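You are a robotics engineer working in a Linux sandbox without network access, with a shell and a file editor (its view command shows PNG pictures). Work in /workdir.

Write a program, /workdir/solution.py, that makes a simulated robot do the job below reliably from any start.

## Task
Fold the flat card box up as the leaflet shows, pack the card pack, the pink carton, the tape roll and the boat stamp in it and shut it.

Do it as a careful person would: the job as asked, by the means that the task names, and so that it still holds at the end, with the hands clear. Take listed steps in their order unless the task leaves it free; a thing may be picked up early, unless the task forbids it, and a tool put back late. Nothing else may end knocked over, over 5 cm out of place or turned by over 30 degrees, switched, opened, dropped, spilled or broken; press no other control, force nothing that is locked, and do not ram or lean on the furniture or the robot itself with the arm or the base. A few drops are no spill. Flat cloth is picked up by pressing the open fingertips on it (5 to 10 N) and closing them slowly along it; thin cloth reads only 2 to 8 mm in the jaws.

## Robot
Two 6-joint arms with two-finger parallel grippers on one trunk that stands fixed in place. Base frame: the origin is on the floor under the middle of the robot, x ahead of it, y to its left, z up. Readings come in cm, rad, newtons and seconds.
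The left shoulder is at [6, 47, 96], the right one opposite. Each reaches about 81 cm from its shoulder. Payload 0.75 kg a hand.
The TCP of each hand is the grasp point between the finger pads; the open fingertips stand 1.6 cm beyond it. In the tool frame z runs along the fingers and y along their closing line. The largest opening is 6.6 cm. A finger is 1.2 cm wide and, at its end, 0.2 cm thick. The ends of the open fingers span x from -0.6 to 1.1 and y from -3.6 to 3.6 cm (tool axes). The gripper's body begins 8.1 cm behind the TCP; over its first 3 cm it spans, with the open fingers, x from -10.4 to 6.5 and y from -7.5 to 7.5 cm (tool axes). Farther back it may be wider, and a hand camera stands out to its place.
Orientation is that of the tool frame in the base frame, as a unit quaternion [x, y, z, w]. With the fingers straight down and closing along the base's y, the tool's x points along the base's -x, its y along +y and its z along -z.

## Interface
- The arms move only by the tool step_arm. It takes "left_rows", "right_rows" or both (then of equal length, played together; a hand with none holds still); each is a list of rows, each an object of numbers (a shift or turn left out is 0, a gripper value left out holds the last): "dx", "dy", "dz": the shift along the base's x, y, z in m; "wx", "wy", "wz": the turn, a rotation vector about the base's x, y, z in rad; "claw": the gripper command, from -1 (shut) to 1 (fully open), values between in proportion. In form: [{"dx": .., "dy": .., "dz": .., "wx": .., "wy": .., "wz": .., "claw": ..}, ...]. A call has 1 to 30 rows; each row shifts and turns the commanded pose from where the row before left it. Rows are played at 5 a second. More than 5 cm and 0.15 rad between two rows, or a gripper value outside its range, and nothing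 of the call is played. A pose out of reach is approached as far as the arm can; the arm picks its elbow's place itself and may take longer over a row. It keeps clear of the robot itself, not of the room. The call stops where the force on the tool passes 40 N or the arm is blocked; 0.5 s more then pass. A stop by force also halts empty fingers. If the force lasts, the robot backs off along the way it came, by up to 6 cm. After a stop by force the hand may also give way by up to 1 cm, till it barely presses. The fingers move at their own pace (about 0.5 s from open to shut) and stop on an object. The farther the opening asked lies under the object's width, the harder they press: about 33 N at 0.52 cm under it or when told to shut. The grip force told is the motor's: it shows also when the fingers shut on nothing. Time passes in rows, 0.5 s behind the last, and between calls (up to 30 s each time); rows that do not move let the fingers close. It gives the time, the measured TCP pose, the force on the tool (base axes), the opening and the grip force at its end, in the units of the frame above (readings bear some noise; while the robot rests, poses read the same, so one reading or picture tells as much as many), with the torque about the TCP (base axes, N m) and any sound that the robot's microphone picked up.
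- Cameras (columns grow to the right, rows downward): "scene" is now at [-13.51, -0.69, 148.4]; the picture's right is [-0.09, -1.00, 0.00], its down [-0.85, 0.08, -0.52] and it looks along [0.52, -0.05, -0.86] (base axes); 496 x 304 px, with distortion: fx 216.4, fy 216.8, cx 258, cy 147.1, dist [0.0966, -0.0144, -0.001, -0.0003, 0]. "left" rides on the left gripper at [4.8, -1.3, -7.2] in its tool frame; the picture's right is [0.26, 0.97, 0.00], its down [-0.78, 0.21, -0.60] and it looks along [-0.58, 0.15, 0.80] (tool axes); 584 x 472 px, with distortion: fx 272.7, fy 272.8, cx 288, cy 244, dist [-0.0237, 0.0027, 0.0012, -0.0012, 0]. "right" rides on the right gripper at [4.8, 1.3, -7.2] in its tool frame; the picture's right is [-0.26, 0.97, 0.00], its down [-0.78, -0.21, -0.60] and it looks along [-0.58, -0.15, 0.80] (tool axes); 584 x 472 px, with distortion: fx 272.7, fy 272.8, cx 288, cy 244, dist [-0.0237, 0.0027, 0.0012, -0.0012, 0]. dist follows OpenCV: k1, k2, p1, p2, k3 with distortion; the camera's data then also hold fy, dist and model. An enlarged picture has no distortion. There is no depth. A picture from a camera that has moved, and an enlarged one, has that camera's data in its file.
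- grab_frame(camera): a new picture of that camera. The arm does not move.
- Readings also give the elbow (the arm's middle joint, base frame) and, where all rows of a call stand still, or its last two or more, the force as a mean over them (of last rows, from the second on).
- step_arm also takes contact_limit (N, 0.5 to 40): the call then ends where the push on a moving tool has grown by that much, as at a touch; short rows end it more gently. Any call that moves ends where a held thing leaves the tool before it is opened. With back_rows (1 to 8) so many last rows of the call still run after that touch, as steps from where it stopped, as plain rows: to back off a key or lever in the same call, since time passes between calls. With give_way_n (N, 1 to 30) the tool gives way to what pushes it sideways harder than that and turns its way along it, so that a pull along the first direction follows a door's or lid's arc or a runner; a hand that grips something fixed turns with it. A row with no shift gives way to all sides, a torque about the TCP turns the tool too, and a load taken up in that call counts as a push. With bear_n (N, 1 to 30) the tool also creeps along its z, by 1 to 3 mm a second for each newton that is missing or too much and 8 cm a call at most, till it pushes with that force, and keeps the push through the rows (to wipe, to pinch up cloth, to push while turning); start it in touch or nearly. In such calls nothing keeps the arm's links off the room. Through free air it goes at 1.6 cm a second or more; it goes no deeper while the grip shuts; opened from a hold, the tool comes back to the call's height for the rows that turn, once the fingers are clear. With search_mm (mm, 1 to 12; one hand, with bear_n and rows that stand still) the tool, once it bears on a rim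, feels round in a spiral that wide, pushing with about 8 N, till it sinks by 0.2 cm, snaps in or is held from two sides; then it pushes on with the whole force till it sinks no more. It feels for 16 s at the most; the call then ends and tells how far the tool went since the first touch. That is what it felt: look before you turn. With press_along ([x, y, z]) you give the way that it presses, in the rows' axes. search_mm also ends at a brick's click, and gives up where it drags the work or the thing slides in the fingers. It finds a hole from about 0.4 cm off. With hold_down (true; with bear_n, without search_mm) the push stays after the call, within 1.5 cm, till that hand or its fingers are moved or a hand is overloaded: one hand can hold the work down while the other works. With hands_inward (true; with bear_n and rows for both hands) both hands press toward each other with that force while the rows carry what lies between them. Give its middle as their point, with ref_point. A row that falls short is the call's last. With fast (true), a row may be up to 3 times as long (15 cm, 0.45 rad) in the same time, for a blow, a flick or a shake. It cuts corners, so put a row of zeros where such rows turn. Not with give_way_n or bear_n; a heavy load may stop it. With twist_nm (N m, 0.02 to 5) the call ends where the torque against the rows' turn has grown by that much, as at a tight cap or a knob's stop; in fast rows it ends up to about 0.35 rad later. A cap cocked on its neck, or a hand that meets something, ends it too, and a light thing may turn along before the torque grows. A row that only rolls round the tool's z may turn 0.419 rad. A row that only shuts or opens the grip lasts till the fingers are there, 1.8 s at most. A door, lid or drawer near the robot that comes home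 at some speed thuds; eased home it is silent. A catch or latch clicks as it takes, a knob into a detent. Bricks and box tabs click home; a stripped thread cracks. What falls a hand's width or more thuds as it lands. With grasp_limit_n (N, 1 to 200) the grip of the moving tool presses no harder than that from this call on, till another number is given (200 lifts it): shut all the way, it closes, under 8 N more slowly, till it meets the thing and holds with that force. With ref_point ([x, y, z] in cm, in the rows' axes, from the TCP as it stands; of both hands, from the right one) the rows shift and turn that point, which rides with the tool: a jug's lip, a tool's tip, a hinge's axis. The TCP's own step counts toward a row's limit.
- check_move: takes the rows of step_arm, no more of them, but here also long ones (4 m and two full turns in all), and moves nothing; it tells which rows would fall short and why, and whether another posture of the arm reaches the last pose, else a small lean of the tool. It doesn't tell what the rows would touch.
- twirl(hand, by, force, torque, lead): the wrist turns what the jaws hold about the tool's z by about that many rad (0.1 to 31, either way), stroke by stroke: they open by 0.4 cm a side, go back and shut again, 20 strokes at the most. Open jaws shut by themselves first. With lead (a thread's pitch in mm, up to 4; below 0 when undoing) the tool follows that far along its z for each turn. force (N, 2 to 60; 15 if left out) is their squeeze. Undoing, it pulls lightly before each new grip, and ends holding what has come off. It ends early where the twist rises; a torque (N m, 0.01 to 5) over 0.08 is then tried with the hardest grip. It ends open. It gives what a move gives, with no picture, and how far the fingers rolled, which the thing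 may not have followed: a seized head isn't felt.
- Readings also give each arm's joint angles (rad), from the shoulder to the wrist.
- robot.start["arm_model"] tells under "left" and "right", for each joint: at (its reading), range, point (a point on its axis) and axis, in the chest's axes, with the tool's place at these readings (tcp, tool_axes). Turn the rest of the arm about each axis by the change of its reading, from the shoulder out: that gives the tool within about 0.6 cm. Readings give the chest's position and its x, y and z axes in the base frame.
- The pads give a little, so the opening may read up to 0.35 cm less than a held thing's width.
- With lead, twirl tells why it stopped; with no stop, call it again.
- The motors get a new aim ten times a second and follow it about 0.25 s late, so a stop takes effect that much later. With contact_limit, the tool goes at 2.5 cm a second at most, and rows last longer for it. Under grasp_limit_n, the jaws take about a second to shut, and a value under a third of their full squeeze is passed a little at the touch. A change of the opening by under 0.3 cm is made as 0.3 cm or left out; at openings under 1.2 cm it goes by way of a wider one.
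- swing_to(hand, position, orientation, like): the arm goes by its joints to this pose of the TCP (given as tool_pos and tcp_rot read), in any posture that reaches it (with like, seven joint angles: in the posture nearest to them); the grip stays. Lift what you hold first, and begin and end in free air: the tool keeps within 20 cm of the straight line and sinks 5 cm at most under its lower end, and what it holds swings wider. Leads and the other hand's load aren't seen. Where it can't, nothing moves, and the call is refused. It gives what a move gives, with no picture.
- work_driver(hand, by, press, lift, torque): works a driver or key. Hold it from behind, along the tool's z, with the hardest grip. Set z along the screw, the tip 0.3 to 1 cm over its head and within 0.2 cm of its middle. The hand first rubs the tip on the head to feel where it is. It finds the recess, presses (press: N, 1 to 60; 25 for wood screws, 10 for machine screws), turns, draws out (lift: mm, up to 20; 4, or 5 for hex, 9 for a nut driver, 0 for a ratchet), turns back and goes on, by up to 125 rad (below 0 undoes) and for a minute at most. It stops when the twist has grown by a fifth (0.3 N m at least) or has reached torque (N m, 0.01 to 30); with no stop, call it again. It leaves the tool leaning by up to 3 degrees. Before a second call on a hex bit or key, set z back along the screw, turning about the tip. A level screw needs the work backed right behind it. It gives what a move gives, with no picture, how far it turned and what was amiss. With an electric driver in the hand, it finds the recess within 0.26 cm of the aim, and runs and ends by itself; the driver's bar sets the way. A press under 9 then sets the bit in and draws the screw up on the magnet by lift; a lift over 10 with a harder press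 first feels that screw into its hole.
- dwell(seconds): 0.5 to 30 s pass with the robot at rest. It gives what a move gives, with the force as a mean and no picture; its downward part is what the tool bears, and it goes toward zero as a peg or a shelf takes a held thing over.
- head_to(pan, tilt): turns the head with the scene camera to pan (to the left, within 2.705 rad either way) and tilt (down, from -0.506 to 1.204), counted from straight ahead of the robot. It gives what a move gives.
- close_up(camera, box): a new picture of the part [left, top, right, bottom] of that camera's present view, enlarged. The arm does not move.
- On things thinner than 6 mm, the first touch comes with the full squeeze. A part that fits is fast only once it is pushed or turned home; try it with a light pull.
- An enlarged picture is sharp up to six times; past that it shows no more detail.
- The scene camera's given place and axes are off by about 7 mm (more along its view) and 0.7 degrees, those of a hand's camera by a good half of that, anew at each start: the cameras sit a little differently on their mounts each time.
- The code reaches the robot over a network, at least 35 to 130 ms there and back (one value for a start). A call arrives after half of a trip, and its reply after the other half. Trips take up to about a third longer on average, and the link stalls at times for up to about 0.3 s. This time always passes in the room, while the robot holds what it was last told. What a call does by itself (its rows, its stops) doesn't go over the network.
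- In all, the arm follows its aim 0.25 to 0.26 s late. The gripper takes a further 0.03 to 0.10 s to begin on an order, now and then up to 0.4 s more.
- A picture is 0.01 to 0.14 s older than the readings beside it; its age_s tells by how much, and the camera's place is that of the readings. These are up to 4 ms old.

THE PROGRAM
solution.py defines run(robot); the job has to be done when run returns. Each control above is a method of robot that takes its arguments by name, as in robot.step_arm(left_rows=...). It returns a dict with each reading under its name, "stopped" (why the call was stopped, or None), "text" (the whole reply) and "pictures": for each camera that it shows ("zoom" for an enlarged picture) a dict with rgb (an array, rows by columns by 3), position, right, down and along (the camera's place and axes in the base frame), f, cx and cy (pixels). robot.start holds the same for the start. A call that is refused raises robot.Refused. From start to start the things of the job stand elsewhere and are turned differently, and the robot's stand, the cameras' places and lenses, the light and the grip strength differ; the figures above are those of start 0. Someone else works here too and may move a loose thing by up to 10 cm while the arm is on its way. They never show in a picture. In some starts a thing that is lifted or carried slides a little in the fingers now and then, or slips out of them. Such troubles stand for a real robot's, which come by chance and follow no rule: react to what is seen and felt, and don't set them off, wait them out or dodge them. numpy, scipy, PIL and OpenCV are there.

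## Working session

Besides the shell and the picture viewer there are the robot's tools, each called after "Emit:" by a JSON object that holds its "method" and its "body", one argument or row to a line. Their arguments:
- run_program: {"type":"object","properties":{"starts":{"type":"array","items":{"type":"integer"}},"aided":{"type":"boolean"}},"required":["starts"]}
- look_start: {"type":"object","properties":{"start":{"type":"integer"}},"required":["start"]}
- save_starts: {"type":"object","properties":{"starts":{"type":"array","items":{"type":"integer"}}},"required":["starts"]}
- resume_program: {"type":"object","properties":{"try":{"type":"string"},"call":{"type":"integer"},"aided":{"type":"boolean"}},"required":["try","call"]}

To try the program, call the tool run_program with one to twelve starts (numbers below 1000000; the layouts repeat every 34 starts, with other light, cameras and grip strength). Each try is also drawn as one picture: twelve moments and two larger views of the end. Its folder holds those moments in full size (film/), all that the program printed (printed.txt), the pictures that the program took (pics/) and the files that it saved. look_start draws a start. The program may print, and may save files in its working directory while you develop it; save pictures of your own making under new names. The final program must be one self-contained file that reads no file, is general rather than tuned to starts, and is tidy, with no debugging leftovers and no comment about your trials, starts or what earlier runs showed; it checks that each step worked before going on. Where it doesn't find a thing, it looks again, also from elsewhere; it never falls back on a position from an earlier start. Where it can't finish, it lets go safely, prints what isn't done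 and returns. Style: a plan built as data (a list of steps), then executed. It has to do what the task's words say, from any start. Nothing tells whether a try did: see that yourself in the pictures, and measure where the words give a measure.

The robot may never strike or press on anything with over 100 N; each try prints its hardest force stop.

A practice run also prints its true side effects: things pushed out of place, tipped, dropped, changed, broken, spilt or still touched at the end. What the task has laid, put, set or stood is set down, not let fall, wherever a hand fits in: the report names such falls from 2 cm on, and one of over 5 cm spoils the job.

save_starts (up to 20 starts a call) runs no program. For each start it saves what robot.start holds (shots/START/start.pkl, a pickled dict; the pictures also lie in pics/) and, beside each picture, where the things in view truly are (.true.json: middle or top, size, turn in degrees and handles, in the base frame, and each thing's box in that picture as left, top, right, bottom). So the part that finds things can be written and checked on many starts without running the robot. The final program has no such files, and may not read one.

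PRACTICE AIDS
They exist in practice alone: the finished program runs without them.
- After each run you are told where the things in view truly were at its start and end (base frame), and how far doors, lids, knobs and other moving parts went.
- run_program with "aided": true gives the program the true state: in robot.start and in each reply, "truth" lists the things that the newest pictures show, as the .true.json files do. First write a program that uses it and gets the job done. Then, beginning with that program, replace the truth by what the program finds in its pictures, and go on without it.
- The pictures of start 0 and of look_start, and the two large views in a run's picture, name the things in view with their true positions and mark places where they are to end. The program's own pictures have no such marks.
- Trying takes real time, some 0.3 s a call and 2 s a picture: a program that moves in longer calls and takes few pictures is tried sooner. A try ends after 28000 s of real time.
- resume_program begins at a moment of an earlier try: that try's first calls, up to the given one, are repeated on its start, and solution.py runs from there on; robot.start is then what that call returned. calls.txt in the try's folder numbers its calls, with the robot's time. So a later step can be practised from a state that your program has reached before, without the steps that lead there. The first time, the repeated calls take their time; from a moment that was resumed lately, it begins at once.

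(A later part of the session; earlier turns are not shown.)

```bash
cd /workdir; cat dev/looks.py dev/moves.py dev/dbg.py
```

```text
# ---------------------------------------------------------------- looking

HEAD_POSES = [(0.12, 0.97), (0.5, 0.9), (-0.3, 0.9), (0.12, 0.7)]
SEEN = 0.58                 # a fit of the box counts from this agreement on


def scene(bot, points=None, margin=0.0):
    """The scene camera's view with the arms left out; enlarged, if points are given, to these and a margin (cm)."""
    if points is None:
        picture = bot.call("grab_frame", camera="scene")["pictures"]["scene"]
    else:
        pixels, size = bot.wide.project(points), np.array(bot.wide.clear.shape[::-1])
        margin *= bot.wide.f / np.linalg.norm(points.mean(0) - bot.wide.position)
        corners = np.clip(pixels.min(0) - margin, 0, size - 30), np.clip(pixels.max(0) + margin, 30, size)
        picture = bot.call("close_up", camera="scene", box=[int(c) for c in np.concatenate(corners)])["pictures"]["zoom"]
    view = View(picture)
    view.position, view.axes = view.position + bot.scene_shift, bot.scene_turn @ view.axes
    for hand in bot.hands:
        view.hide_spheres(hand.balls)
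    if points is None:
        bot.wide = view
    return view


def hide_box(view, box):
    for name in PANELS:
        R, t = box.place(name)
        view.hide(PANELS[name][3] @ R.T + t, int(1.2 * view.f / np.linalg.norm(box.middle - view.position)) + 1)
    return view


def note_room(bot):
    """Note the table's edge and all that is not the box."""
    view = hide_box(scene(bot), bot.box)
    if not bot.board_home:
        bot.inward, bot.edge = table_edge(view)
    bot.things = clutter(view, bot.inward, bot.edge)


def find_blank(bot):
    for pan, tilt in HEAD_POSES:
        bot.call("head_to", pan=pan, tilt=tilt)
        bot.scene_shift, bot.scene_turn = np.zeros(3), np.eye(3)
        box = search_box(scene(bot), Box(WORK + UP * CARD / 2, np.eye(3)), 30, range(0, 360, 4))
        view = scene(bot, box.dots(), 5)
        box = refine([view], box, (), (12, 8, 5, 3, 3))
        log('   blank', box.middle, box.yaw, agreement([view], box))  # dbg
        if agreement([view], box) > 0.45:
            return box
    raise Trouble("the flat box is nowhere to be seen")


def survey(bot):
    """Find the blank, and learn from pictures of it how the arms and the cameras truly stand."""
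    park(bot)
    first = bot.box = find_blank(bot)
    note_room(bot)
    shots = []
    for hand in bot.hands:
        for pose in viewpoints(hand, first, 8):
            with suppress(Trouble):
                travel(hand, pose, first)
                shots.append(Shot(hand))
        park(bot)
    view = scene(bot, first.dots(), 5)
    box, agreeing = fit_hands(bot.hands, shots, first)
    keep_data('shots', [(s.hand.side, s.picture, s.reading, s.opening, s.other) for s in shots], first)  # dbg
    if agreeing < 5 or agreement([view], first) < 0.45:
        raise Trouble("the pictures of the flat box don't agree")
    position, axes = view.position, view.axes
    fit_camera(view, box, (30, 20, 12, 6, 4, 3, 3), (0.9, 0.015))
    if agreement([view], box) < SEEN:
        raise Trouble("the scene camera doesn't bear the hands' cameras out")
    bot.box, bot.scene_shift, bot.scene_turn = box, view.position - position, view.axes @ axes.T
    note_room(bot)
    bot.board_home = find_board(bot)


def views_of(bot, boxes, margin):
    return [scene(bot, np.vstack([box.dots() for box in boxes]), margin)] + [Shot(hand).view() for hand in bot.hands]


def look(bot, guesses, loose):
    """Find the box anew. The first guess is what is expected; the loose creases may have changed."""
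    park(bot)
    for margin in (3, 8, 8):
        views = views_of(bot, guesses, margin)
        box = fit_box(views, guesses, loose)
        note_look(bot, views, guesses, loose, box)  # dbg
        if agreement(views, box) > SEEN and min(np.linalg.norm(box.middle - guess.middle) for guess in guesses) < margin:
            bot.box = box
            return
        wide = scene(bot)
        guesses = [search_box(wide, guess, 22, range(-90, 91, 4)) for guess in guesses + [box]][:4]
    raise Trouble("the box is not to be made out")


def confirm(bot):
    """With the hands on their way: is the box still where it was seen?"""
    views = views_of(bot, [bot.box], 3)
    log('   confirm %.2f' % agreement(views, bot.box))  # dbg
    if agreement(views, bot.box) < 0.42:
        raise Trouble("the box has moved")


def find_board(bot):
    view = hide_box(scene(bot), bot.box)
    if bot.board:
        score, board = search_board(view, bot.board.foot, 22, bot.board.yaw + np.arange(-44, 45, 2))
    else:
        score, board = search_board(view, WORK + (15, -10, 0), 30, np.arange(0, 180, 2))
    log('   board %.2f' % score, board.foot, board.yaw)  # dbg
    if score < 0.2:
        raise Trouble("the board with the goods is not to be seen")
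    bot.board = board
    return board


def find_good(bot, name):
    """Look for a thing on and about the board, then about the box, then from above with the hands' cameras."""
    park(bot)
    board, best = find_board(bot), (-np.inf,)
    for hand, around in [(None, board.foot), (None, bot.box.middle), (bot.right, board.foot), (bot.left, bot.box.middle)]:
        if hand:
            above = np.r_[around[:2], TABLE + 20] + 8 * unit((hand.arm.shoulder - around) * (1, 1, 0))
            travel(hand, (above, natural(hand, above), OPEN), bot.box)
        view = Shot(hand).view() if hand else scene(bot, around[None], 23)
        best = max(best, search_good(view, name, around, 20, board), key=lambda found: found[0])
        note_good(bot, view, *best)  # dbg
        if best[0] > 0.78:
            return best[1]
    if best[0] < 0.6:
        raise Trouble(f"the {name} is nowhere to be seen")
    return best[1]


# ---------------------------------------------------------------- plain moves

PARK = {"left": np.array([29.0, 37.0, 96.0]), "right": np.array([28.0, -33.0, 96.0])}
WORK = np.array([35.0, 5.0, TABLE])      # the middle of the place where both hands reach
STILL = [{"dx": 0.0}]


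def natural(hand, point, spin=0.0):
    """Tool axes that lean toward the shoulder only as far as the reach needs."""
    back = (hand.arm.shoulder - point) * (1, 1, 0)
    lean = np.clip((np.linalg.norm(back) - 55) * 2.6, 0, 45)
    return leaning(about(UP, spin) @ cross(back, UP), unit(back) * lean)


def park(bot):
    """Both hands go out of the scene camera's way and turn their own cameras to the work, the higher one first."""
    for hand in sorted(bot.hands, key=lambda hand: -hand.pose[0][2]):
        place = PARK[hand.side]
        away = unit((place - WORK) * (1, 1, 0))
        if np.linalg.norm(hand.pose[0] - place) > 3:
            travel(hand, (place, leaning(cross(away, UP), away * 36), OPEN), bot.box)


def lead(hand, way, step=0.8, free=False):
    """Follow the poses; where the opening changes much, the hand waits for its fingers."""
    poses, width = [], hand.aim[2]
    for pose in way:
        poses += [pose] * (3 if abs(pose[2] - width) > 1.4 else 1)
        width = pose[2]
    if hand.move(poses, step, 0.08, free):
        raise Trouble(f"the {hand.side} hand was stopped")


def knead(hand, way, rows=2):
    """Follow the poses one by one while the jaws work on card that gives way under them."""
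    for pose in way:
        for _ in range(4):
            stopped = hand.move([pose] * (3 if abs(pose[2] - hand.aim[2]) > 1.4 else rows), 0.9, 0.08)
            if not stopped:
                break
            if "held thing" not in stopped:
                raise Trouble(f"the {hand.side} hand was stopped")


def urge(hand, way, most=0.07):
    """Follow the poses against a resistance: the command runs ahead by what the hand falls short."""
    for pose in way:
        for _ in range(3):
            knead(hand, [pose], 1)
            hand.push = np.clip(hand.push + 0.8 * (hand.arm.joints(*pose[:2]) - hand.q), -most, most)
            if np.linalg.norm(hand.pose[0] - pose[0]) < 0.45:
                break


def urge_both(bot, lefts, rights, most=0.07):
    """As `urge`, for the two hands at once."""
    for goals in zip(lefts, rights):
        goals = dict(zip((bot.left, bot.right), goals))
        for _ in range(3):
            rows = {hand.side + "_rows": hand.rows(between([hand.aim, goal], 0.6, 0.06)) for hand, goal in goals.items()}
            count = max(map(len, rows.values()))
            if bot.call("step_arm", **{key: part + STILL * (count - len(part)) for key, part in rows.items()})["stopped"]:
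                for hand in goals:
                    hand.restart()
                raise Trouble("the hands were stopped")
            for hand, goal in goals.items():
                hand.push = np.clip(hand.push + 0.8 * (hand.arm.joints(*goal[:2]) - hand.q), -most, most)
            if all(np.linalg.norm(hand.pose[0] - goal[0]) < 0.3 for hand, goal in goals.items()):
                break


def ease(hand):
    """Take the push out of the command."""
    hand.push, hand.aim = np.zeros(6), (*hand.pose, hand.aim[2])


def settle(hand, pose):
    for _ in range(4):
        lead(hand, [pose], 1.0, True)
        if np.linalg.norm(hand.pose[0] - pose[0]) < 0.15:
            break


def hover(hand, pose, box, height=6.0):
    travel(hand, shifted(pose, UP * height), box)


def alight(hand, pose):
    lead(hand, [shifted(pose, UP * 2)], 3.0, True)
    settle(hand, pose)


def bear(hand, newtons, direction=-UP, **options):
    """Creep on till the fingertips push that hard in this direction."""
    beyond = hand.arm.give(hand.q, direction * (newtons + 3))
    hand.bot.call("step_arm", **{hand.side + "_rows": STILL * 10}, bear_n=newtons, press_along=unit(beyond).tolist(), **options)
    hand.restart()
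    hand.command = (hand.command[0] + beyond, hand.command[1])


def pin(hand, pose, newtons=14):
    """From above the pose, set the fingertips down and keep them pushing."""
    alight(hand, shifted(pose, UP * 0.6))
    bear(hand, newtons, hold_down=True)


def rise(hand, by=7.0, way=None):
    p, R = hand.pose
    way = unit(UP - R[:, 2]) if way is None else way
    lead(hand, [(p + way * d, R, hand.aim[2]) for d in (0.1, 0.5, 1.2, by)], 3.0, True)


def draw(bot, ways, newtons):
    """The hands bear on what lies under them and draw it over the table along their ways."""
    for hand, way in ways.items():
        alight(hand, shifted(way[0], UP * 0.6))

    def play(rows):
        count = max(map(len, rows.values()))
        rows = {hand.side + "_rows": part + STILL * (count - len(part)) for hand, part in rows.items()}
        stopped = bot.call("step_arm", **rows, bear_n=newtons, press_along=[0, 0, -1])["stopped"]
        for hand in ways:
            hand.restart()
        if stopped:
            raise Trouble("the hands were stopped")

    play(dict.fromkeys(ways, STILL * 8))
    offs = {hand: hand.pose[0] - way[0][0] for hand, way in ways.items()}
    for first in (1, -1):
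        play({hand: hand.rows([shifted(pose, offs[hand]) for pose in way[first:]]) for hand, way in ways.items()})
    for hand in ways:
        rise(hand)


def let_go(bot):
    """Whatever the hands are at: open them a little and draw them up and back, gripping ones first."""
    for hand in sorted(bot.hands, key=lambda hand: -hand.opening):
        p, R = hand.pose
        if p[2] < TABLE + 21:
            ease(hand)
            width, way = min(OPEN, hand.opening + 3), unit(UP - 2 * R[:, 2])
            for pose in [(p, R, width)] * 2 + [(p + way * d, R, width) for d in (1, 4, 8)]:
                with suppress(Trouble):
                    hand.move([pose, pose], 1.5)


import pickle, time, traceback
np.set_printoptions(precision=2, suppress=True, linewidth=200, legacy='1.25')
LOG=open('log.txt','w'); DATA=[]; TRUTH={}; FRESH=set(); T0=time.time(); VERBOSE=[0]
def log(*a): print(*a,file=LOG,flush=True)
def note(r):
    if r.get('truth'): FRESH.clear()
    for t in r.get('truth') or []: n=t['name'].replace('flat card box ',''); TRUTH[n]=t; FRESH.add(n)
_call=Bot.call; Bot.n=0
def call(self,name,**k):
    r=_call(self,name,**k); note(r); self.n+=1
    if r.get('stopped'): log('   STOP',self.n,r['stopped'][:90])
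    for line in r.get('text','').split('\n'):
        if 'heard' in line: log('   SOUND',self.n,line[:100])
    if name=='step_arm':
        DATA.append(dict(tag='move',n=self.n,truth=dict(TRUTH),stop=r.get('stopped'),hands={h.side:dict(aim=h.aim,pose=h.pose,w=h.opening,grip=h.grip,force=h.force) for h in self.hands if h.side+'_rows' in k},box=self.box and (self.box.middle,self.box.axes,self.box.angles)))
    return r
Bot.call=call
SHORT={k:''.join(w[0] for w in k.split()) for k in CREASES}; SHORT['lid']='lid'; SHORT['lid flap']='flap'
def pack_view(v): return dict(rgb=v.rgb.astype(np.uint8),clear=v.clear.copy(),f=v.f,centre=v.centre,position=v.position,axes=v.axes)
def keep_data(tag,data,box): DATA.append(dict(tag=tag,data=data,box=(box.middle,box.axes,box.angles),truth=dict(TRUTH)))
def state(b):
    return dict(errors=[h.errors for h in b.hands],sag=[h.sag for h in b.hands],band=[h.band for h in b.hands],build=[h.build for h in b.hands],
        box=(b.box.middle,b.box.axes,b.box.angles),things=b.things,boards=[x and (x.foot,x.yaw) for x in (b.board,b.board_home)],
        plain={k:getattr(b,k) for k in ('scene_shift','scene_turn','inward','edge','locked')},packed=sorted(b.packed))
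OFF=[None]
def note_look(b,views,guesses,loose,X):
    DATA.append(dict(tag='look',n=b.n,views=[pack_view(v) for v in views],guesses=[(g.middle,g.axes,g.angles) for g in guesses],loose=loose,box=(X.middle,X.axes,X.angles),truth=dict(TRUTH)))
    T=TRUTH.get('flat card box'); e=''
    if T: e='err %s %.0f'%(np.round((X.middle-T['centre'])[:2],1),wrapped(X.yaw-T['yaw']))+(' TILT %s'%T['tilt'] if T['tilt']>1 else '')
    ang=' '.join('%s:%d'%(SHORT[k],round(X.angles[k]))+('(%d)'%round(TRUTH[k]['now']) if k in TRUTH and abs(TRUTH[k]['now']-X.angles[k])>3.5 else '') for k in CREASES if k in loose or (k in TRUTH and abs(TRUTH[k]['now']-X.angles[k])>8))
    log('  look',b.n,'%.2f'%agreement(views,X),np.round(X.middle[:2],1),'%.0f'%X.yaw,e,ang)
def note_good(b,view,score,g):
    T=TRUTH.get(g.name); e='err %s %.0f'%(np.round(g.foot+UP*g.size[2]/2-T['centre'],1),wrapped(g.yaw-T['yaw'],90)) if T else ''
    log('   good',b.n,g.name,'%.2f'%score,np.round(g.foot,1),round(g.yaw),e)
    if view: DATA.append(dict(tag='good',views=[pack_view(view)],truth=dict(TRUTH),name=g.name))
def shot(b):
    if VERBOSE[0]:
        v=scene(b,b.box.dots(),3); DATA.append(dict(tag='busy',n=b.n,views=[pack_view(v)],truth=dict(TRUTH)))
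_perform=perform
def perform(b,step,*a):
    DATA.append(dict(tag='state',n=b.n,step=PLAN.index(step),state=state(b))); _perform(b,step,*a)
_run=run
def resume(robot,S,first,last):
    b=Bot(robot,MODEL); note(robot.start)
    for h,e,s,d,u in zip(b.hands,S['errors'],S['sag'],S['band'],S['build']):
        h.build=(np.array(u[0]),np.array(u[1])); h.motors=Arm(*h.build); h.sag,h.band=np.array(s),np.array(d); h.correct(np.array(e)); h.restart()
    b.box=Box(*S['box']); b.things=np.array(S['things']); b.board,b.board_home=[x and Good('board',*x) for x in S['boards']]; b.packed=set(S['packed'])
    for k,v in S['plain'].items(): setattr(b,k,np.array(v) if isinstance(v,list) else v)
    scene(b)
    if 'job' in globals(): return job(b)
    for step in PLAN[first:last]: perform(b,step)
def run(robot):
    try:
        if 'RESUME' in globals(): resume(robot,*RESUME)
        else: _run(robot)
    except Exception: log(traceback.format_exc()[-900:])
    finally:
        log('end',round(time.time()-T0)); pickle.dump(DATA,open('data.pkl','wb'))
MODEL={"left": {"point": [[6.0, 47.0, -4.81], [6.0, 47.0, 0.0], [6.0, 47.0, 0.0], [18.39, 34.64, 25.08], [32.44, 20.62, 22.64], [39.47, 13.61, 21.42], [39.38, 13.74, 10.95]], "tcp": [39.31, 13.86, 1.45]}, "right": {"point": [[6.0, -47.0, -4.8], [6.0, -47.0, 0.0], [6.0, -47.0, 0.0], [4.34, -45.46, 30.5], [18.59, -58.69, 25.8], [25.71, -65.31, 23.46], [25.54, -65.18, 12.98]], "tcp": [25.38, -65.07, 3.49]}}
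```

```bash
cd /workdir; cat dev/plan.py dev/fold.py dev/pack.py
```

```text
# ---------------------------------------------------------------- choosing and reaching poses

FINGERS = 8                 # the first spheres of an arm are those of its fingers


def leaning(closing, lean=(0, 0, 0)):
    """Tool axes: fingers down, then the wrist leant along `lean`, whose length is in degrees."""
    R, degrees = frame(-UP, closing), np.linalg.norm(lean)
    return about(cross(UP, lean), degrees) @ R if degrees > 1e-6 else R


def at(point, R, width=0.0, finger=0):
    """The pose that has the fingertips' middle, or with finger = 1 or -1 that fingertip, at the point."""
    return point - R @ (0, finger * width / 2, TIP), R, width


def shifted(pose, shift):
    return pose[0] + shift, pose[1], pose[2]


def gap_to_dots(balls, dots):
    return cdist(balls[:, :3], dots).min(1) - balls[:, 3]


def crowding(balls, others):
    gaps = cdist(balls[:, :3], others[:, :3]) - balls[:, 3:] - others[:, 3]
    return max(0.0, 1 - (gaps.min() - 1.0) / 3.0)


class Keep:
    """Points of the box to keep off: all of them with the gripper's body, those that stand up with the fingers too.

    The fingers may touch the panels named in `worked`.
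    """

    def __init__(self, boxes, worked=()):
        self.body = np.vstack([box.dots() for box in boxes if box] + [NOWHERE])
        rest = np.vstack([box.dots([name]) for box in boxes if box for name in PANELS if name not in worked] + [NOWHERE])
        self.fingers = rest[rest[:, 2] > TABLE + 2.2]


def strain(hand, pose, keep, aloft=False):
    """How cramped a pose is (0 is free, 1 touches the room, the box or a joint's end), and the arm's spheres."""
    bot = hand.bot
    q = hand.arm.joints(*pose[:2])
    balls = hand.arm.balls(q, pose[2])
    x, z, r = balls[:, 0], balls[:, 2], balls[:, 3]
    body = slice(0 if aloft else FINGERS, None)
    beside = np.maximum(0, bot.edge - balls[:, :3] @ bot.inward)
    gaps = [(hand.arm.slack(q), 0.3),
            ((np.hypot(np.maximum(0, x - DECK_X), np.maximum(0, z - DECK_Z)) - r).min() - 1.0, 2.5),
            ((np.hypot(beside, np.maximum(0, z - TABLE)) - r)[body].min() - 0.3, 1.5),
            (gap_to_dots(balls[body], bot.things).min() - 0.5, 2.0),
            (gap_to_dots(balls[body], keep.body).min(), 1.5),
            (gap_to_dots(balls[:FINGERS], keep.fingers).min(), 1.2)]
    hand.why = int(np.argmax([1 - gap / wanted for gap, wanted in gaps]))  # dbg
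    return max(max(0.0, 1 - gap / wanted) for gap, wanted in gaps), balls


def rate(hand, make, settings, keep):
    """The workable settings of a stroke, best first: (cost, setting, spheres swept).

    `settings` holds pairs of an extra cost and the arguments with which `make` gives the stroke's poses.
    """
    rated = []
    why = [0] * 7  # dbg
    for extra, setting in settings:
        worst, swept, q0 = 0.0, [], None
        for pose in make(*setting):
            q = hand.arm.joints(*pose[:2])
            cramped, balls = strain(hand, pose, keep)
            worst, q0 = max(worst, cramped, 0 if q0 is None else np.abs(q - q0).max() - 1.2), q
            swept.append(balls)
            if worst >= 1:
                why[hand.why if cramped >= 1 else 6] += 1  # dbg
                break
        else:
            rated.append((extra + worst ** 2, setting, np.vstack(swept)))
    if not rated: log('   none fits', hand.side, why)  # dbg
    return sorted(rated, key=lambda r: r[0])


def best_pair(firsts, seconds, what):
    """The settings for two hands that cost least together and keep the hands apart."""
    best, least = None, np.inf
    for a in firsts:
        for b in seconds:
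            if a[0] + b[0] >= least:
                break
            crowded = crowding(a[2], b[2])
            if crowded < 1 and a[0] + b[0] + crowded ** 2 < least:
                best, least = (a[1], b[1]), a[0] + b[0] + crowded ** 2
                parts = (a[0], b[0], crowded)  # dbg
    if best is None:
        raise Trouble(f"there is no room to {what}")
    log('   chose', what, np.array(parts), best)  # dbg
    return best


def choose(hand, make, settings, keep, what):
    """The best setting of a stroke while the other hand stays where it is."""
    return best_pair(rate(hand, make, settings, keep), [(0, None, hand.bot.other(hand).balls)], what)[0]


def travel(hand, goal, box):
    """Through free air to the goal, by the shortest of a few routes that keeps clear."""
    arm, width = hand.arm, goal[2]
    q0, q1 = arm.joints(*hand.aim[:2]), arm.joints(*goal[:2])

    def raised(q, by):
        return q + by * np.array([0, 1, -0.3, 0, 0, 0])

    def drawn_in(q):
        return np.r_[q[0], 1.7, 2.0, 0, 1.25, (q0[5] + q1[5]) / 2]

    routes = [[]] + [[raised(q0, by), raised(q1, by)] for by in (0.1, 0.2, 0.35)]
    routes += [[raised(q0, by), drawn_in(q0), drawn_in(q1), raised(q1, by)] for by in (0.1, 0.3)]
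    if abs(q1[0] - q0[0]) > 0.9:
        routes = routes[-2:]
    best, least = None, np.inf
    others, keep = hand.bot.other(hand).balls, Keep([box])

    def cramped(pose):
        own, balls = strain(hand, pose, keep, aloft=True)
        return max(own, crowding(balls, others))

    floor = max(0.3, *(cramped((*arm.pose(q), width)) for q in (q0, q1)))
    for route in routes:
        stops, poses = [q0] + route + [q1], []
        for a, b in zip(stops, stops[1:]):
            n = int(max(1, np.abs(b - a) @ [1, 0.7, 0.7, 0.7, 0.7, 0.7] / 0.13, abs(b[0] - a[0]) / 0.07))
            poses += [(*arm.pose(a + (b - a) * t), width) for t in np.arange(1, n + 1) / n]
        worst = max(map(cramped, poses))
        if worst < least:
            best, least = poses, worst
        if worst <= floor + 0.1:
            break
    if least > max(1.0, floor + 0.1):
        raise Trouble(f"the {hand.side} hand finds no free way")
    if hand.play_rows(best, True):
        raise Trouble(f"the {hand.side} hand met something on its way")


def leeway(bot, box):
    """How far (cm) the box is from the deck, from the other things, and from tipping off the table."""
    dots = box.dots()
    raised = dots[dots[:, 2] > TABLE + 2.6]
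    return min(raised[:, 0].min(initial=99) - DECK_X - 0.3, cdist(dots[:, :2], bot.things[:, :2]).min() - 0.8,
               box.middle @ bot.inward - bot.edge - 4)


def fitted_in(bot, box):
    """The box shifted as little as will give it room."""
    shifts = sorted((np.array([x, y, 0.0]) for x in range(-5, 6) for y in range(-5, 8)), key=np.linalg.norm)
    best, least = None, np.inf
    for shift in shifts:
        if np.linalg.norm(shift) >= least:
            break
        moved = Box(box.middle + shift, box.axes, box.angles)
        cost = np.linalg.norm(shift) + 8 * max(0, 1.0 - leeway(bot, moved))
        if cost < least:
            best, least = moved, cost
    return best


def passage(bot, box, middle, yaw):
    """States of the box on a clear way over the table to that place."""
    spin = wrapped(yaw - box.yaw)
    count = int(max(abs(spin) / 12, np.linalg.norm(middle - box.middle) / 4)) + 1
    return [box] + [fitted_in(bot, box.moved(box.middle + (middle - box.middle) * t, box.yaw + spin * t))
                    for t in np.arange(1, count + 1) / count]


# ---------------------------------------------------------------- strokes: the poses of a hand, given the box

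def grip_pose(box, name, along, reach, width, skew, flip, off=0.0):
    """Jaws about a panel, the tips `reach` from its crease and `off` to its outer side."""
    c, out, normal = box.hinge(name)
    axis = cross(out, normal)
    F = about(axis, box.angles[name])
    R = F @ about(normal, skew) @ frame(-out, normal * flip)
    return at(c + axis * along + F @ (out * reach - normal * off), R, width)


def backed(pose, by):
    return shifted(pose, -by * pose[1][:, 2])


def pin_stroke(box, name):
    def make(u, v, tilt, toward, spin):
        return [at(box.point(name, u, v, CARD / 2), leaning(heading(spin), heading(toward) * tilt))]
    return make


def pin_settings(spots):
    leans = [(0, 0)] + [(tilt, toward) for tilt in (15, 30) for toward in range(0, 360, 45)]
    return [(cost + tilt / 150, (u, v, tilt, toward, spin))
            for cost, u, v in spots for tilt, toward in leans for spin in range(0, 360, 45)]


def skews(limit, step=10):
    return [(abs(skew) / 100, (skew, flip)) for skew in range(-limit, limit + 1, step) for flip in (1, -1)]


def start_stroke(box):
    """Take the overhanging right front ear in the jaws and turn the right side up by it."""
    def make(skew, flip):
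        def pose(angle, width, off=0.0):
            return grip_pose(box.folded({"right side": angle}), "right side", 9.0, 1.6, width, skew, flip, off)
        return [backed(pose(45, 6, 2), 4), pose(45, 6, 2), pose(45, 2.5, 0.6), pose(45, 0)] + \
               [pose(angle, 0) for angle in (60, 75, 90, 100, 85, 70, 52)] + [pose(52, 3), backed(pose(52, 3), 5)]
    return make


def wall_stroke(name, along, boxes, reach=2.0):
    """Take a wall in the jaws, lead it through these states of the box and let go."""
    def make(skew, flip):
        def pose(box, width):
            low = np.clip((75 - box.angles[name]) / 25, 0, 1)
            return grip_pose(box, name, along, reach, width, skew, flip, -0.33 if name == "front wall" else -0.22 * low * width)
        return [backed(pose(boxes[0], 3), 4), pose(boxes[0], 3)] + [pose(box, 0) for box in boxes] + \
               [pose(boxes[-1], 2), backed(pose(boxes[-1], 2), 5)]
    return make


def hinged(box, name, by):
    """The box with that panel left where it is and all the rest turned up about its crease."""
    c, out, normal = box.hinge(name)
    F = about(cross(out, normal), -by)
    return Box(c + F @ (box.middle - c), F @ box.axes, dict(box.angles, **{name: box.angles[name] + by}))


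def press_stroke(box, name, length):
    """One finger pad pushes a raised panel over, and its tip lays it flat."""
    c, out, normal = box.hinge(name)
    axis, start = cross(out, normal), box.angles[name] - 8

    def make(along, first, last, skew, flip):
        def pose(angle):
            lean = np.interp(angle, [45, 110], [first, last])
            L, F = about(axis, -lean), about(axis, angle)
            way = L @ -normal if angle < 90 - lean else F @ -out
            edge = c + axis * along + F @ (out * length - normal * CARD / 2)
            point = edge + way * min(np.interp(angle, [40, 70], [1.3, 0.9]), (edge[2] - TABLE - 0.45) / max(0.1, -way[2]))
            return at(point, L @ about(out, skew) @ frame(-normal, out * flip), 4.0, flip)
        poses = [pose(angle) for angle in np.linspace(start, 136, int((136 - start) / 12) + 2)]
        return [shifted(poses[0], out * 1.2)] + poses
    return make


def ear_stroke(box, name):
    """One fingertip drags an ear round, low down so that the side wall stays up; then the jaws pinch the two together."""
    crease, out = PANELS[name][1:3]
    inward, out, up = box.axes @ (-np.sign(crease[0]), 0, 0), box.axes @ out, box.axes[:, 2]
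    foot, radius = box.point("floor", np.sign(crease[0]) * HALF_U, crease[1]), 4.4 if "front" in name else 3.9

    spin = cross(out, inward)

    def make(skew, last, flip):
        def pose(angle):
            late, F = np.interp(angle, [45, 100], [0, 1]), about(spin, np.clip(angle, -50, 25))
            R = leaning(inward * flip, (1 - late) * F @ (skew * out - 23 * inward) + late * (skew * out - last * inward))
            point = foot + radius * about(spin, angle) @ out + up * np.interp(angle, [0, 90], [1.1, 1.5])
            return at(point, R, np.interp(angle, [45, 85], [0, 6]), flip)
        first = min(box.angles[name], 100) - 28
        poses = [pose(angle) for angle in np.linspace(first, 130, int((130 - first) / 15) + 2)]
        return poses + [at(foot - out * 3.0 + inward * 0.3 + up * 1.6, poses[-1][1], width) for width in (3.5, 0.0)]
    return make


FRONT = ("front wall", "wall top", "inner wall")
ROLL = [(-3, 0, 0), (12, 8, 6), (28, 12, 10), (48, 10, 9), (67, 9, 8), (84, 8, 6), (90, 18, 11), (90, 34, 12), (89, 52, 12),
        (88, 70, 12), (88, 84, 14), (88, 85, 19), (88, 86, 30), (88, 88, 42), (88, 88, 54)]


def roll_stroke(box):
    """One finger lifts the front wall and rolls its inner part over; then the jaws pinch the two together, low down."""
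    U, V, W = box.axes.T

    def make(u, first, last, skew, flip):
        def pose(angles):
            total, bent = sum(angles), box.folded(dict(zip(FRONT, angles)))
            lean = np.interp(total, [30, 120, 190], [first, last, 0])
            R = about(U, lean) @ about(V, skew) @ frame(-W, V * flip)
            point = bent.point("inner wall", u, -15.85, -CARD / 2) - V * np.interp(total, [0, 90, 130], [0.8, 0.5, 0])
            inset = np.interp(total, [100, 150, 204, 218, 230], [1.3, 0.95, 0.95, 0.7, 0.3])
            point += 1.8 * R[:, 2] if total < 90 - lean else inset * bent.place("inner wall")[0][:, 1]
            return at(point, R, np.interp(total, [120, 170, 186, 192, 204, 218, 230], [0, 5.6, 5.4, 4.2, 4.0, 3.75, 3.45]), flip)
        poses = [pose(angles) for angles in ROLL]
        low = [at(box.point("floor", u, v, 0.5), poses[-1][1], width) for v, width in ((-5.5, 3.0), (-5.95, 2.0), (-6.35, 0.0))]
        return [shifted(poses[0], -V * 2.5)] + poses + low
    return make


def click_stroke(box):
    """The lower fingertip of the slightly open jaws comes down on the front wall's top."""
    def make(u, tilt, toward, spin):
        R = leaning(heading(box.yaw + spin), heading(box.yaw + toward) * tilt)
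        return [at(box.point("floor", u, -6.25, WALL + 0.35), R, 1.2, -np.sign(R[2, 1]))]
    return make


def tipped(box, by):
    """The box tipped forward over the foot of its front wall."""
    F, foot = about(box.axes[:, 0], by), box.point("floor", 0, -HALF_V)
    return Box(foot + F @ (box.middle - foot), F @ box.axes, box.angles)


def lift_stroke(box):
    """Take the raised lid's end in the jaws and stand the back wall up by it."""
    def make(along, skew, flip):
        def pose(angle, width):
            return grip_pose(box.folded({"back wall": angle, "lid": 0}), "lid", along, 10.8, width, skew, flip)
        return [backed(pose(38, 5.5), 9), pose(38, 5.5)] + [pose(angle, 0) for angle in (42, 60, 75, 88, 99, 80, 65, 50)] + \
               [pose(50, 3), backed(pose(50, 3), 7)]
    return make


def bend_stroke(box, name, last):
    """Take a wing or the flap of the lid in the jaws, turn it about its crease and let it spring back."""
    def make(along, skew, flip, lid):
        def pose(angle, width):
            back = box.angles["back wall"] + lid * np.clip(angle / last, 0, 1)
            return grip_pose(box.folded({name: angle, "back wall": back}), name, along, 1.8, width, skew, flip)
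        first, rest = box.angles[name], 0.565 * last - 2
        return [backed(pose(first, 4), 6), pose(first, 4)] + [pose(angle, 0) for angle in np.linspace(first, last, 8)] + \
               [pose(angle, 0) for angle in np.linspace(last, rest, 4)[1:]] + [pose(rest, 2), backed(pose(rest, 2), 6)]
    return make


def pinch_stroke(box, name):
    """One finger lies behind the lid, the other on the rim of a wing or the flap: shutting, they crease it sharply."""
    def make(along, skew, flip, behind, upright):
        lift = max(0, upright - box.angles["back wall"] - box.angles["lid"])

        def pose(angle, wider, raised=1.0):
            c, out, normal = box.folded({key: box.angles[key] + raised * lift / 2 for key in ("back wall", "lid")}).hinge(name)
            axis = cross(out, normal)
            back = c + axis * along - out * behind - normal * CARD / 2
            span = c + axis * along + about(axis, angle) @ (out * 3.45 - normal * CARD / 2) - back
            tilt = np.degrees(np.arctan2(span @ out, span @ normal)) - 8 * np.cos(np.radians(skew))
            F = about(axis, -max(0, tilt - (1 - raised) * lift * (name == "lid flap")))
            R, width = F @ about(normal, skew) @ frame(-out, normal * flip), np.clip(span @ F @ normal + wider, 0, OPEN)
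            return at(back - F @ normal * max(0, wider) / 2 * (1 - raised * (lift > 0)), R, width, -flip)
        first = box.angles[name]
        last = pose(175, -1)
        return [backed(pose(first, 1.4, 0), 6), pose(first, 1.4, 0), pose(first, 1.0, 0.5), pose(first, 0.6)] + \
               [pose(angle, -0.3) for angle in np.linspace(first + 5, 160, 9)] + [last, last, pose(130, 1, 0.5), backed(pose(130, 1, 0.5), 6)]
    return make


TUCK = [(63, 60), (64, 76), (65, 92), (66, 104), (68, 112), (72, 112), (76, 110)]


def shut_stroke(box):
    """The shut fingers push the lid up and over. Then the jaws open: one finger stays on the lid, one backs the back wall."""
    U, V, W = box.axes.T
    back, lid = box.angles["back wall"], box.angles["lid"]

    def make(u, skew, flip):
        def axes(lean):
            return about(U, -lean) @ frame(-W, V * flip) @ about((0, 1, 0), skew)

        def push(back, lid, off=0.0):
            total = back + lid
            bent, v = box.folded({"back wall": back, "lid": lid}), 10.98 + np.interp(total, [70, 110], [10.3, 7.5])
            point = bent.point("lid", u, v, -np.interp(total, [45, 75], [1.3, 0.2]) - off)
            return at(point, axes(np.interp(total, [110, 150], [50, 15])))

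        def straddle(lid, behind=CARD / 2, below=0.9):
            slope = np.radians(90 - lid)
            lean = slope + np.arcsin((CARD / 2 - behind * np.sin(slope) + below * np.cos(slope)) / OPEN)
            return at(box.point("floor", u, HALF_V + behind, WALL - below), axes(np.degrees(lean)), OPEN, flip)

        totals = [total for total in range(50, 151, 10) if total > back + lid + 4]
        backs = np.interp(totals, [back + lid, 115, 130], [back, 80, 90])
        first = push(back, lid, 1.2)
        return [backed(first, 6), first] + [push(b, total - b) for b, total in zip(backs, totals)] + \
               [straddle(62, 0.9, -1.5), straddle(62, 1.0, 0.7)] + [straddle(lid) for lid, _ in TUCK + [(80, 0), (86, 0)]]
    return make


def tuck_stroke(box):
    """The fingertips first bear on the front wall's top, then push the flap in behind it."""
    U, V, W = box.axes.T

    def make(u, lean, skew, flip):
        R = about(U, lean) @ about(V, skew) @ frame(-W, V * flip)

        def pose(lid, flap, off=0.0):
            bent = box.folded({"back wall": 90, "lid": lid, "lid flap": max(flap, box.angles["lid flap"])})
            return at(bent.point("lid flap", u, 25.5, -CARD / 2 - 0.1 - off), R)
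        hold = at(box.point("floor", u, -6.25, WALL + CARD / 2), R, 1.2, flip)
        return [hold, backed(hold, 5), pose(*TUCK[0], 1.5)] + [pose(*angles) for angles in TUCK]
    return make


# ---------------------------------------------------------------- the goods

BOARD = 0.9                 # thickness of the board on which the goods lie
GOODS_BOARD = (17.0, 19.0, BOARD)
# size; place (u, v) in the box; the jaws' line there, from u; the jaws' possible lines on the thing, from its length
GOODS = {"tape roll": ((4.0, 4.0, 1.6), (2.45, -2.3), 0, range(0, 180, 15)),
         "pink carton": ((4.0, 4.0, 1.6), (2.45, 2.6), 0, (0, 90)),
         "card pack": ((7.0, 5.0, 1.6), (-3.9, 0.2), 90, (90,)),
         "boat stamp": ((3.6, 2.8, 1.7), (6.35, 0.0), 90, (0,))}


class Good:
    """One of the things to pack: the middle of its underside, and the heading of its length."""

    def __init__(self, name, foot, yaw):
        self.name, self.foot, self.yaw, self.size = name, np.array(foot, float), yaw, GOODS[name][0] if name in GOODS else GOODS_BOARD

    def width(self, line):
        return self.size[line == 90]


def spin_to_place(good, box, line, lean, flip, half_turns):
    return wrapped(box.yaw + GOODS[good.name][2] - good.yaw - line, 180) + 180 * half_turns


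def take_stroke(good, box):
    """Take a thing by its sides, carry it low over the wall and set it down at its place."""
    place = box.point("floor", *GOODS[good.name][1], CARD / 2)

    def make(line, lean, flip, half_turns):
        jaws = heading(good.yaw + line)
        back, slant = cross(jaws, UP), np.sin(np.radians(lean))
        R = leaning(jaws * flip, back * lean)
        hold = UP * (0.35 + 0.8 * abs(slant)) - back * 0.4 * slant
        spin = spin_to_place(good, box, line, lean, flip, half_turns)

        def pose(t, height, width):
            F, foot = about(UP, spin * t), good.foot + (place - good.foot) * t
            return at(np.r_[foot[:2], height] + F @ hold, F @ R, width)
        wide, loose, high = min(OPEN, good.width(line) + 2.2), good.width(line) + 0.7, TABLE + WALL + 1.5
        return [pose(0, high, wide), pose(0, good.foot[2], wide)] + [pose(t, high, good.width(line)) for t in np.linspace(0, 1, 6)] + \
               [pose(1, place[2], loose), pose(1, high, loose)]
    return make


def take_settings(name):
    return [(abs(lean) / 100 + abs(half_turns) / 10, (line, lean, flip, half_turns))
            for line in GOODS[name][3] for lean in (0, 10, -10, 20, -20, 30, -30, 38, -38) for flip in (1, -1) for half_turns in (-1, 0, 1)]


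def drag_stroke(good, shift):
    """Both fingertips bear on a thing's top and draw it along."""
    def make(lean, flip):
        R = leaning(cross(shift, UP) * flip, unit(shift) * lean)
        top = good.foot + UP * (good.size[2] + 0.8 * abs(np.sin(np.radians(lean))))
        return [at(top + shift * t, R, min(OPEN, good.size[1] - 1.8)) for t in np.linspace(0, 1, 8)]
    return make


DRAG_SETTINGS = [(abs(lean) / 100, (lean, flip)) for lean in (-45, -38, -30, -20, -10, 10, 20, 30, 38, 45) for flip in (1, -1)]
```

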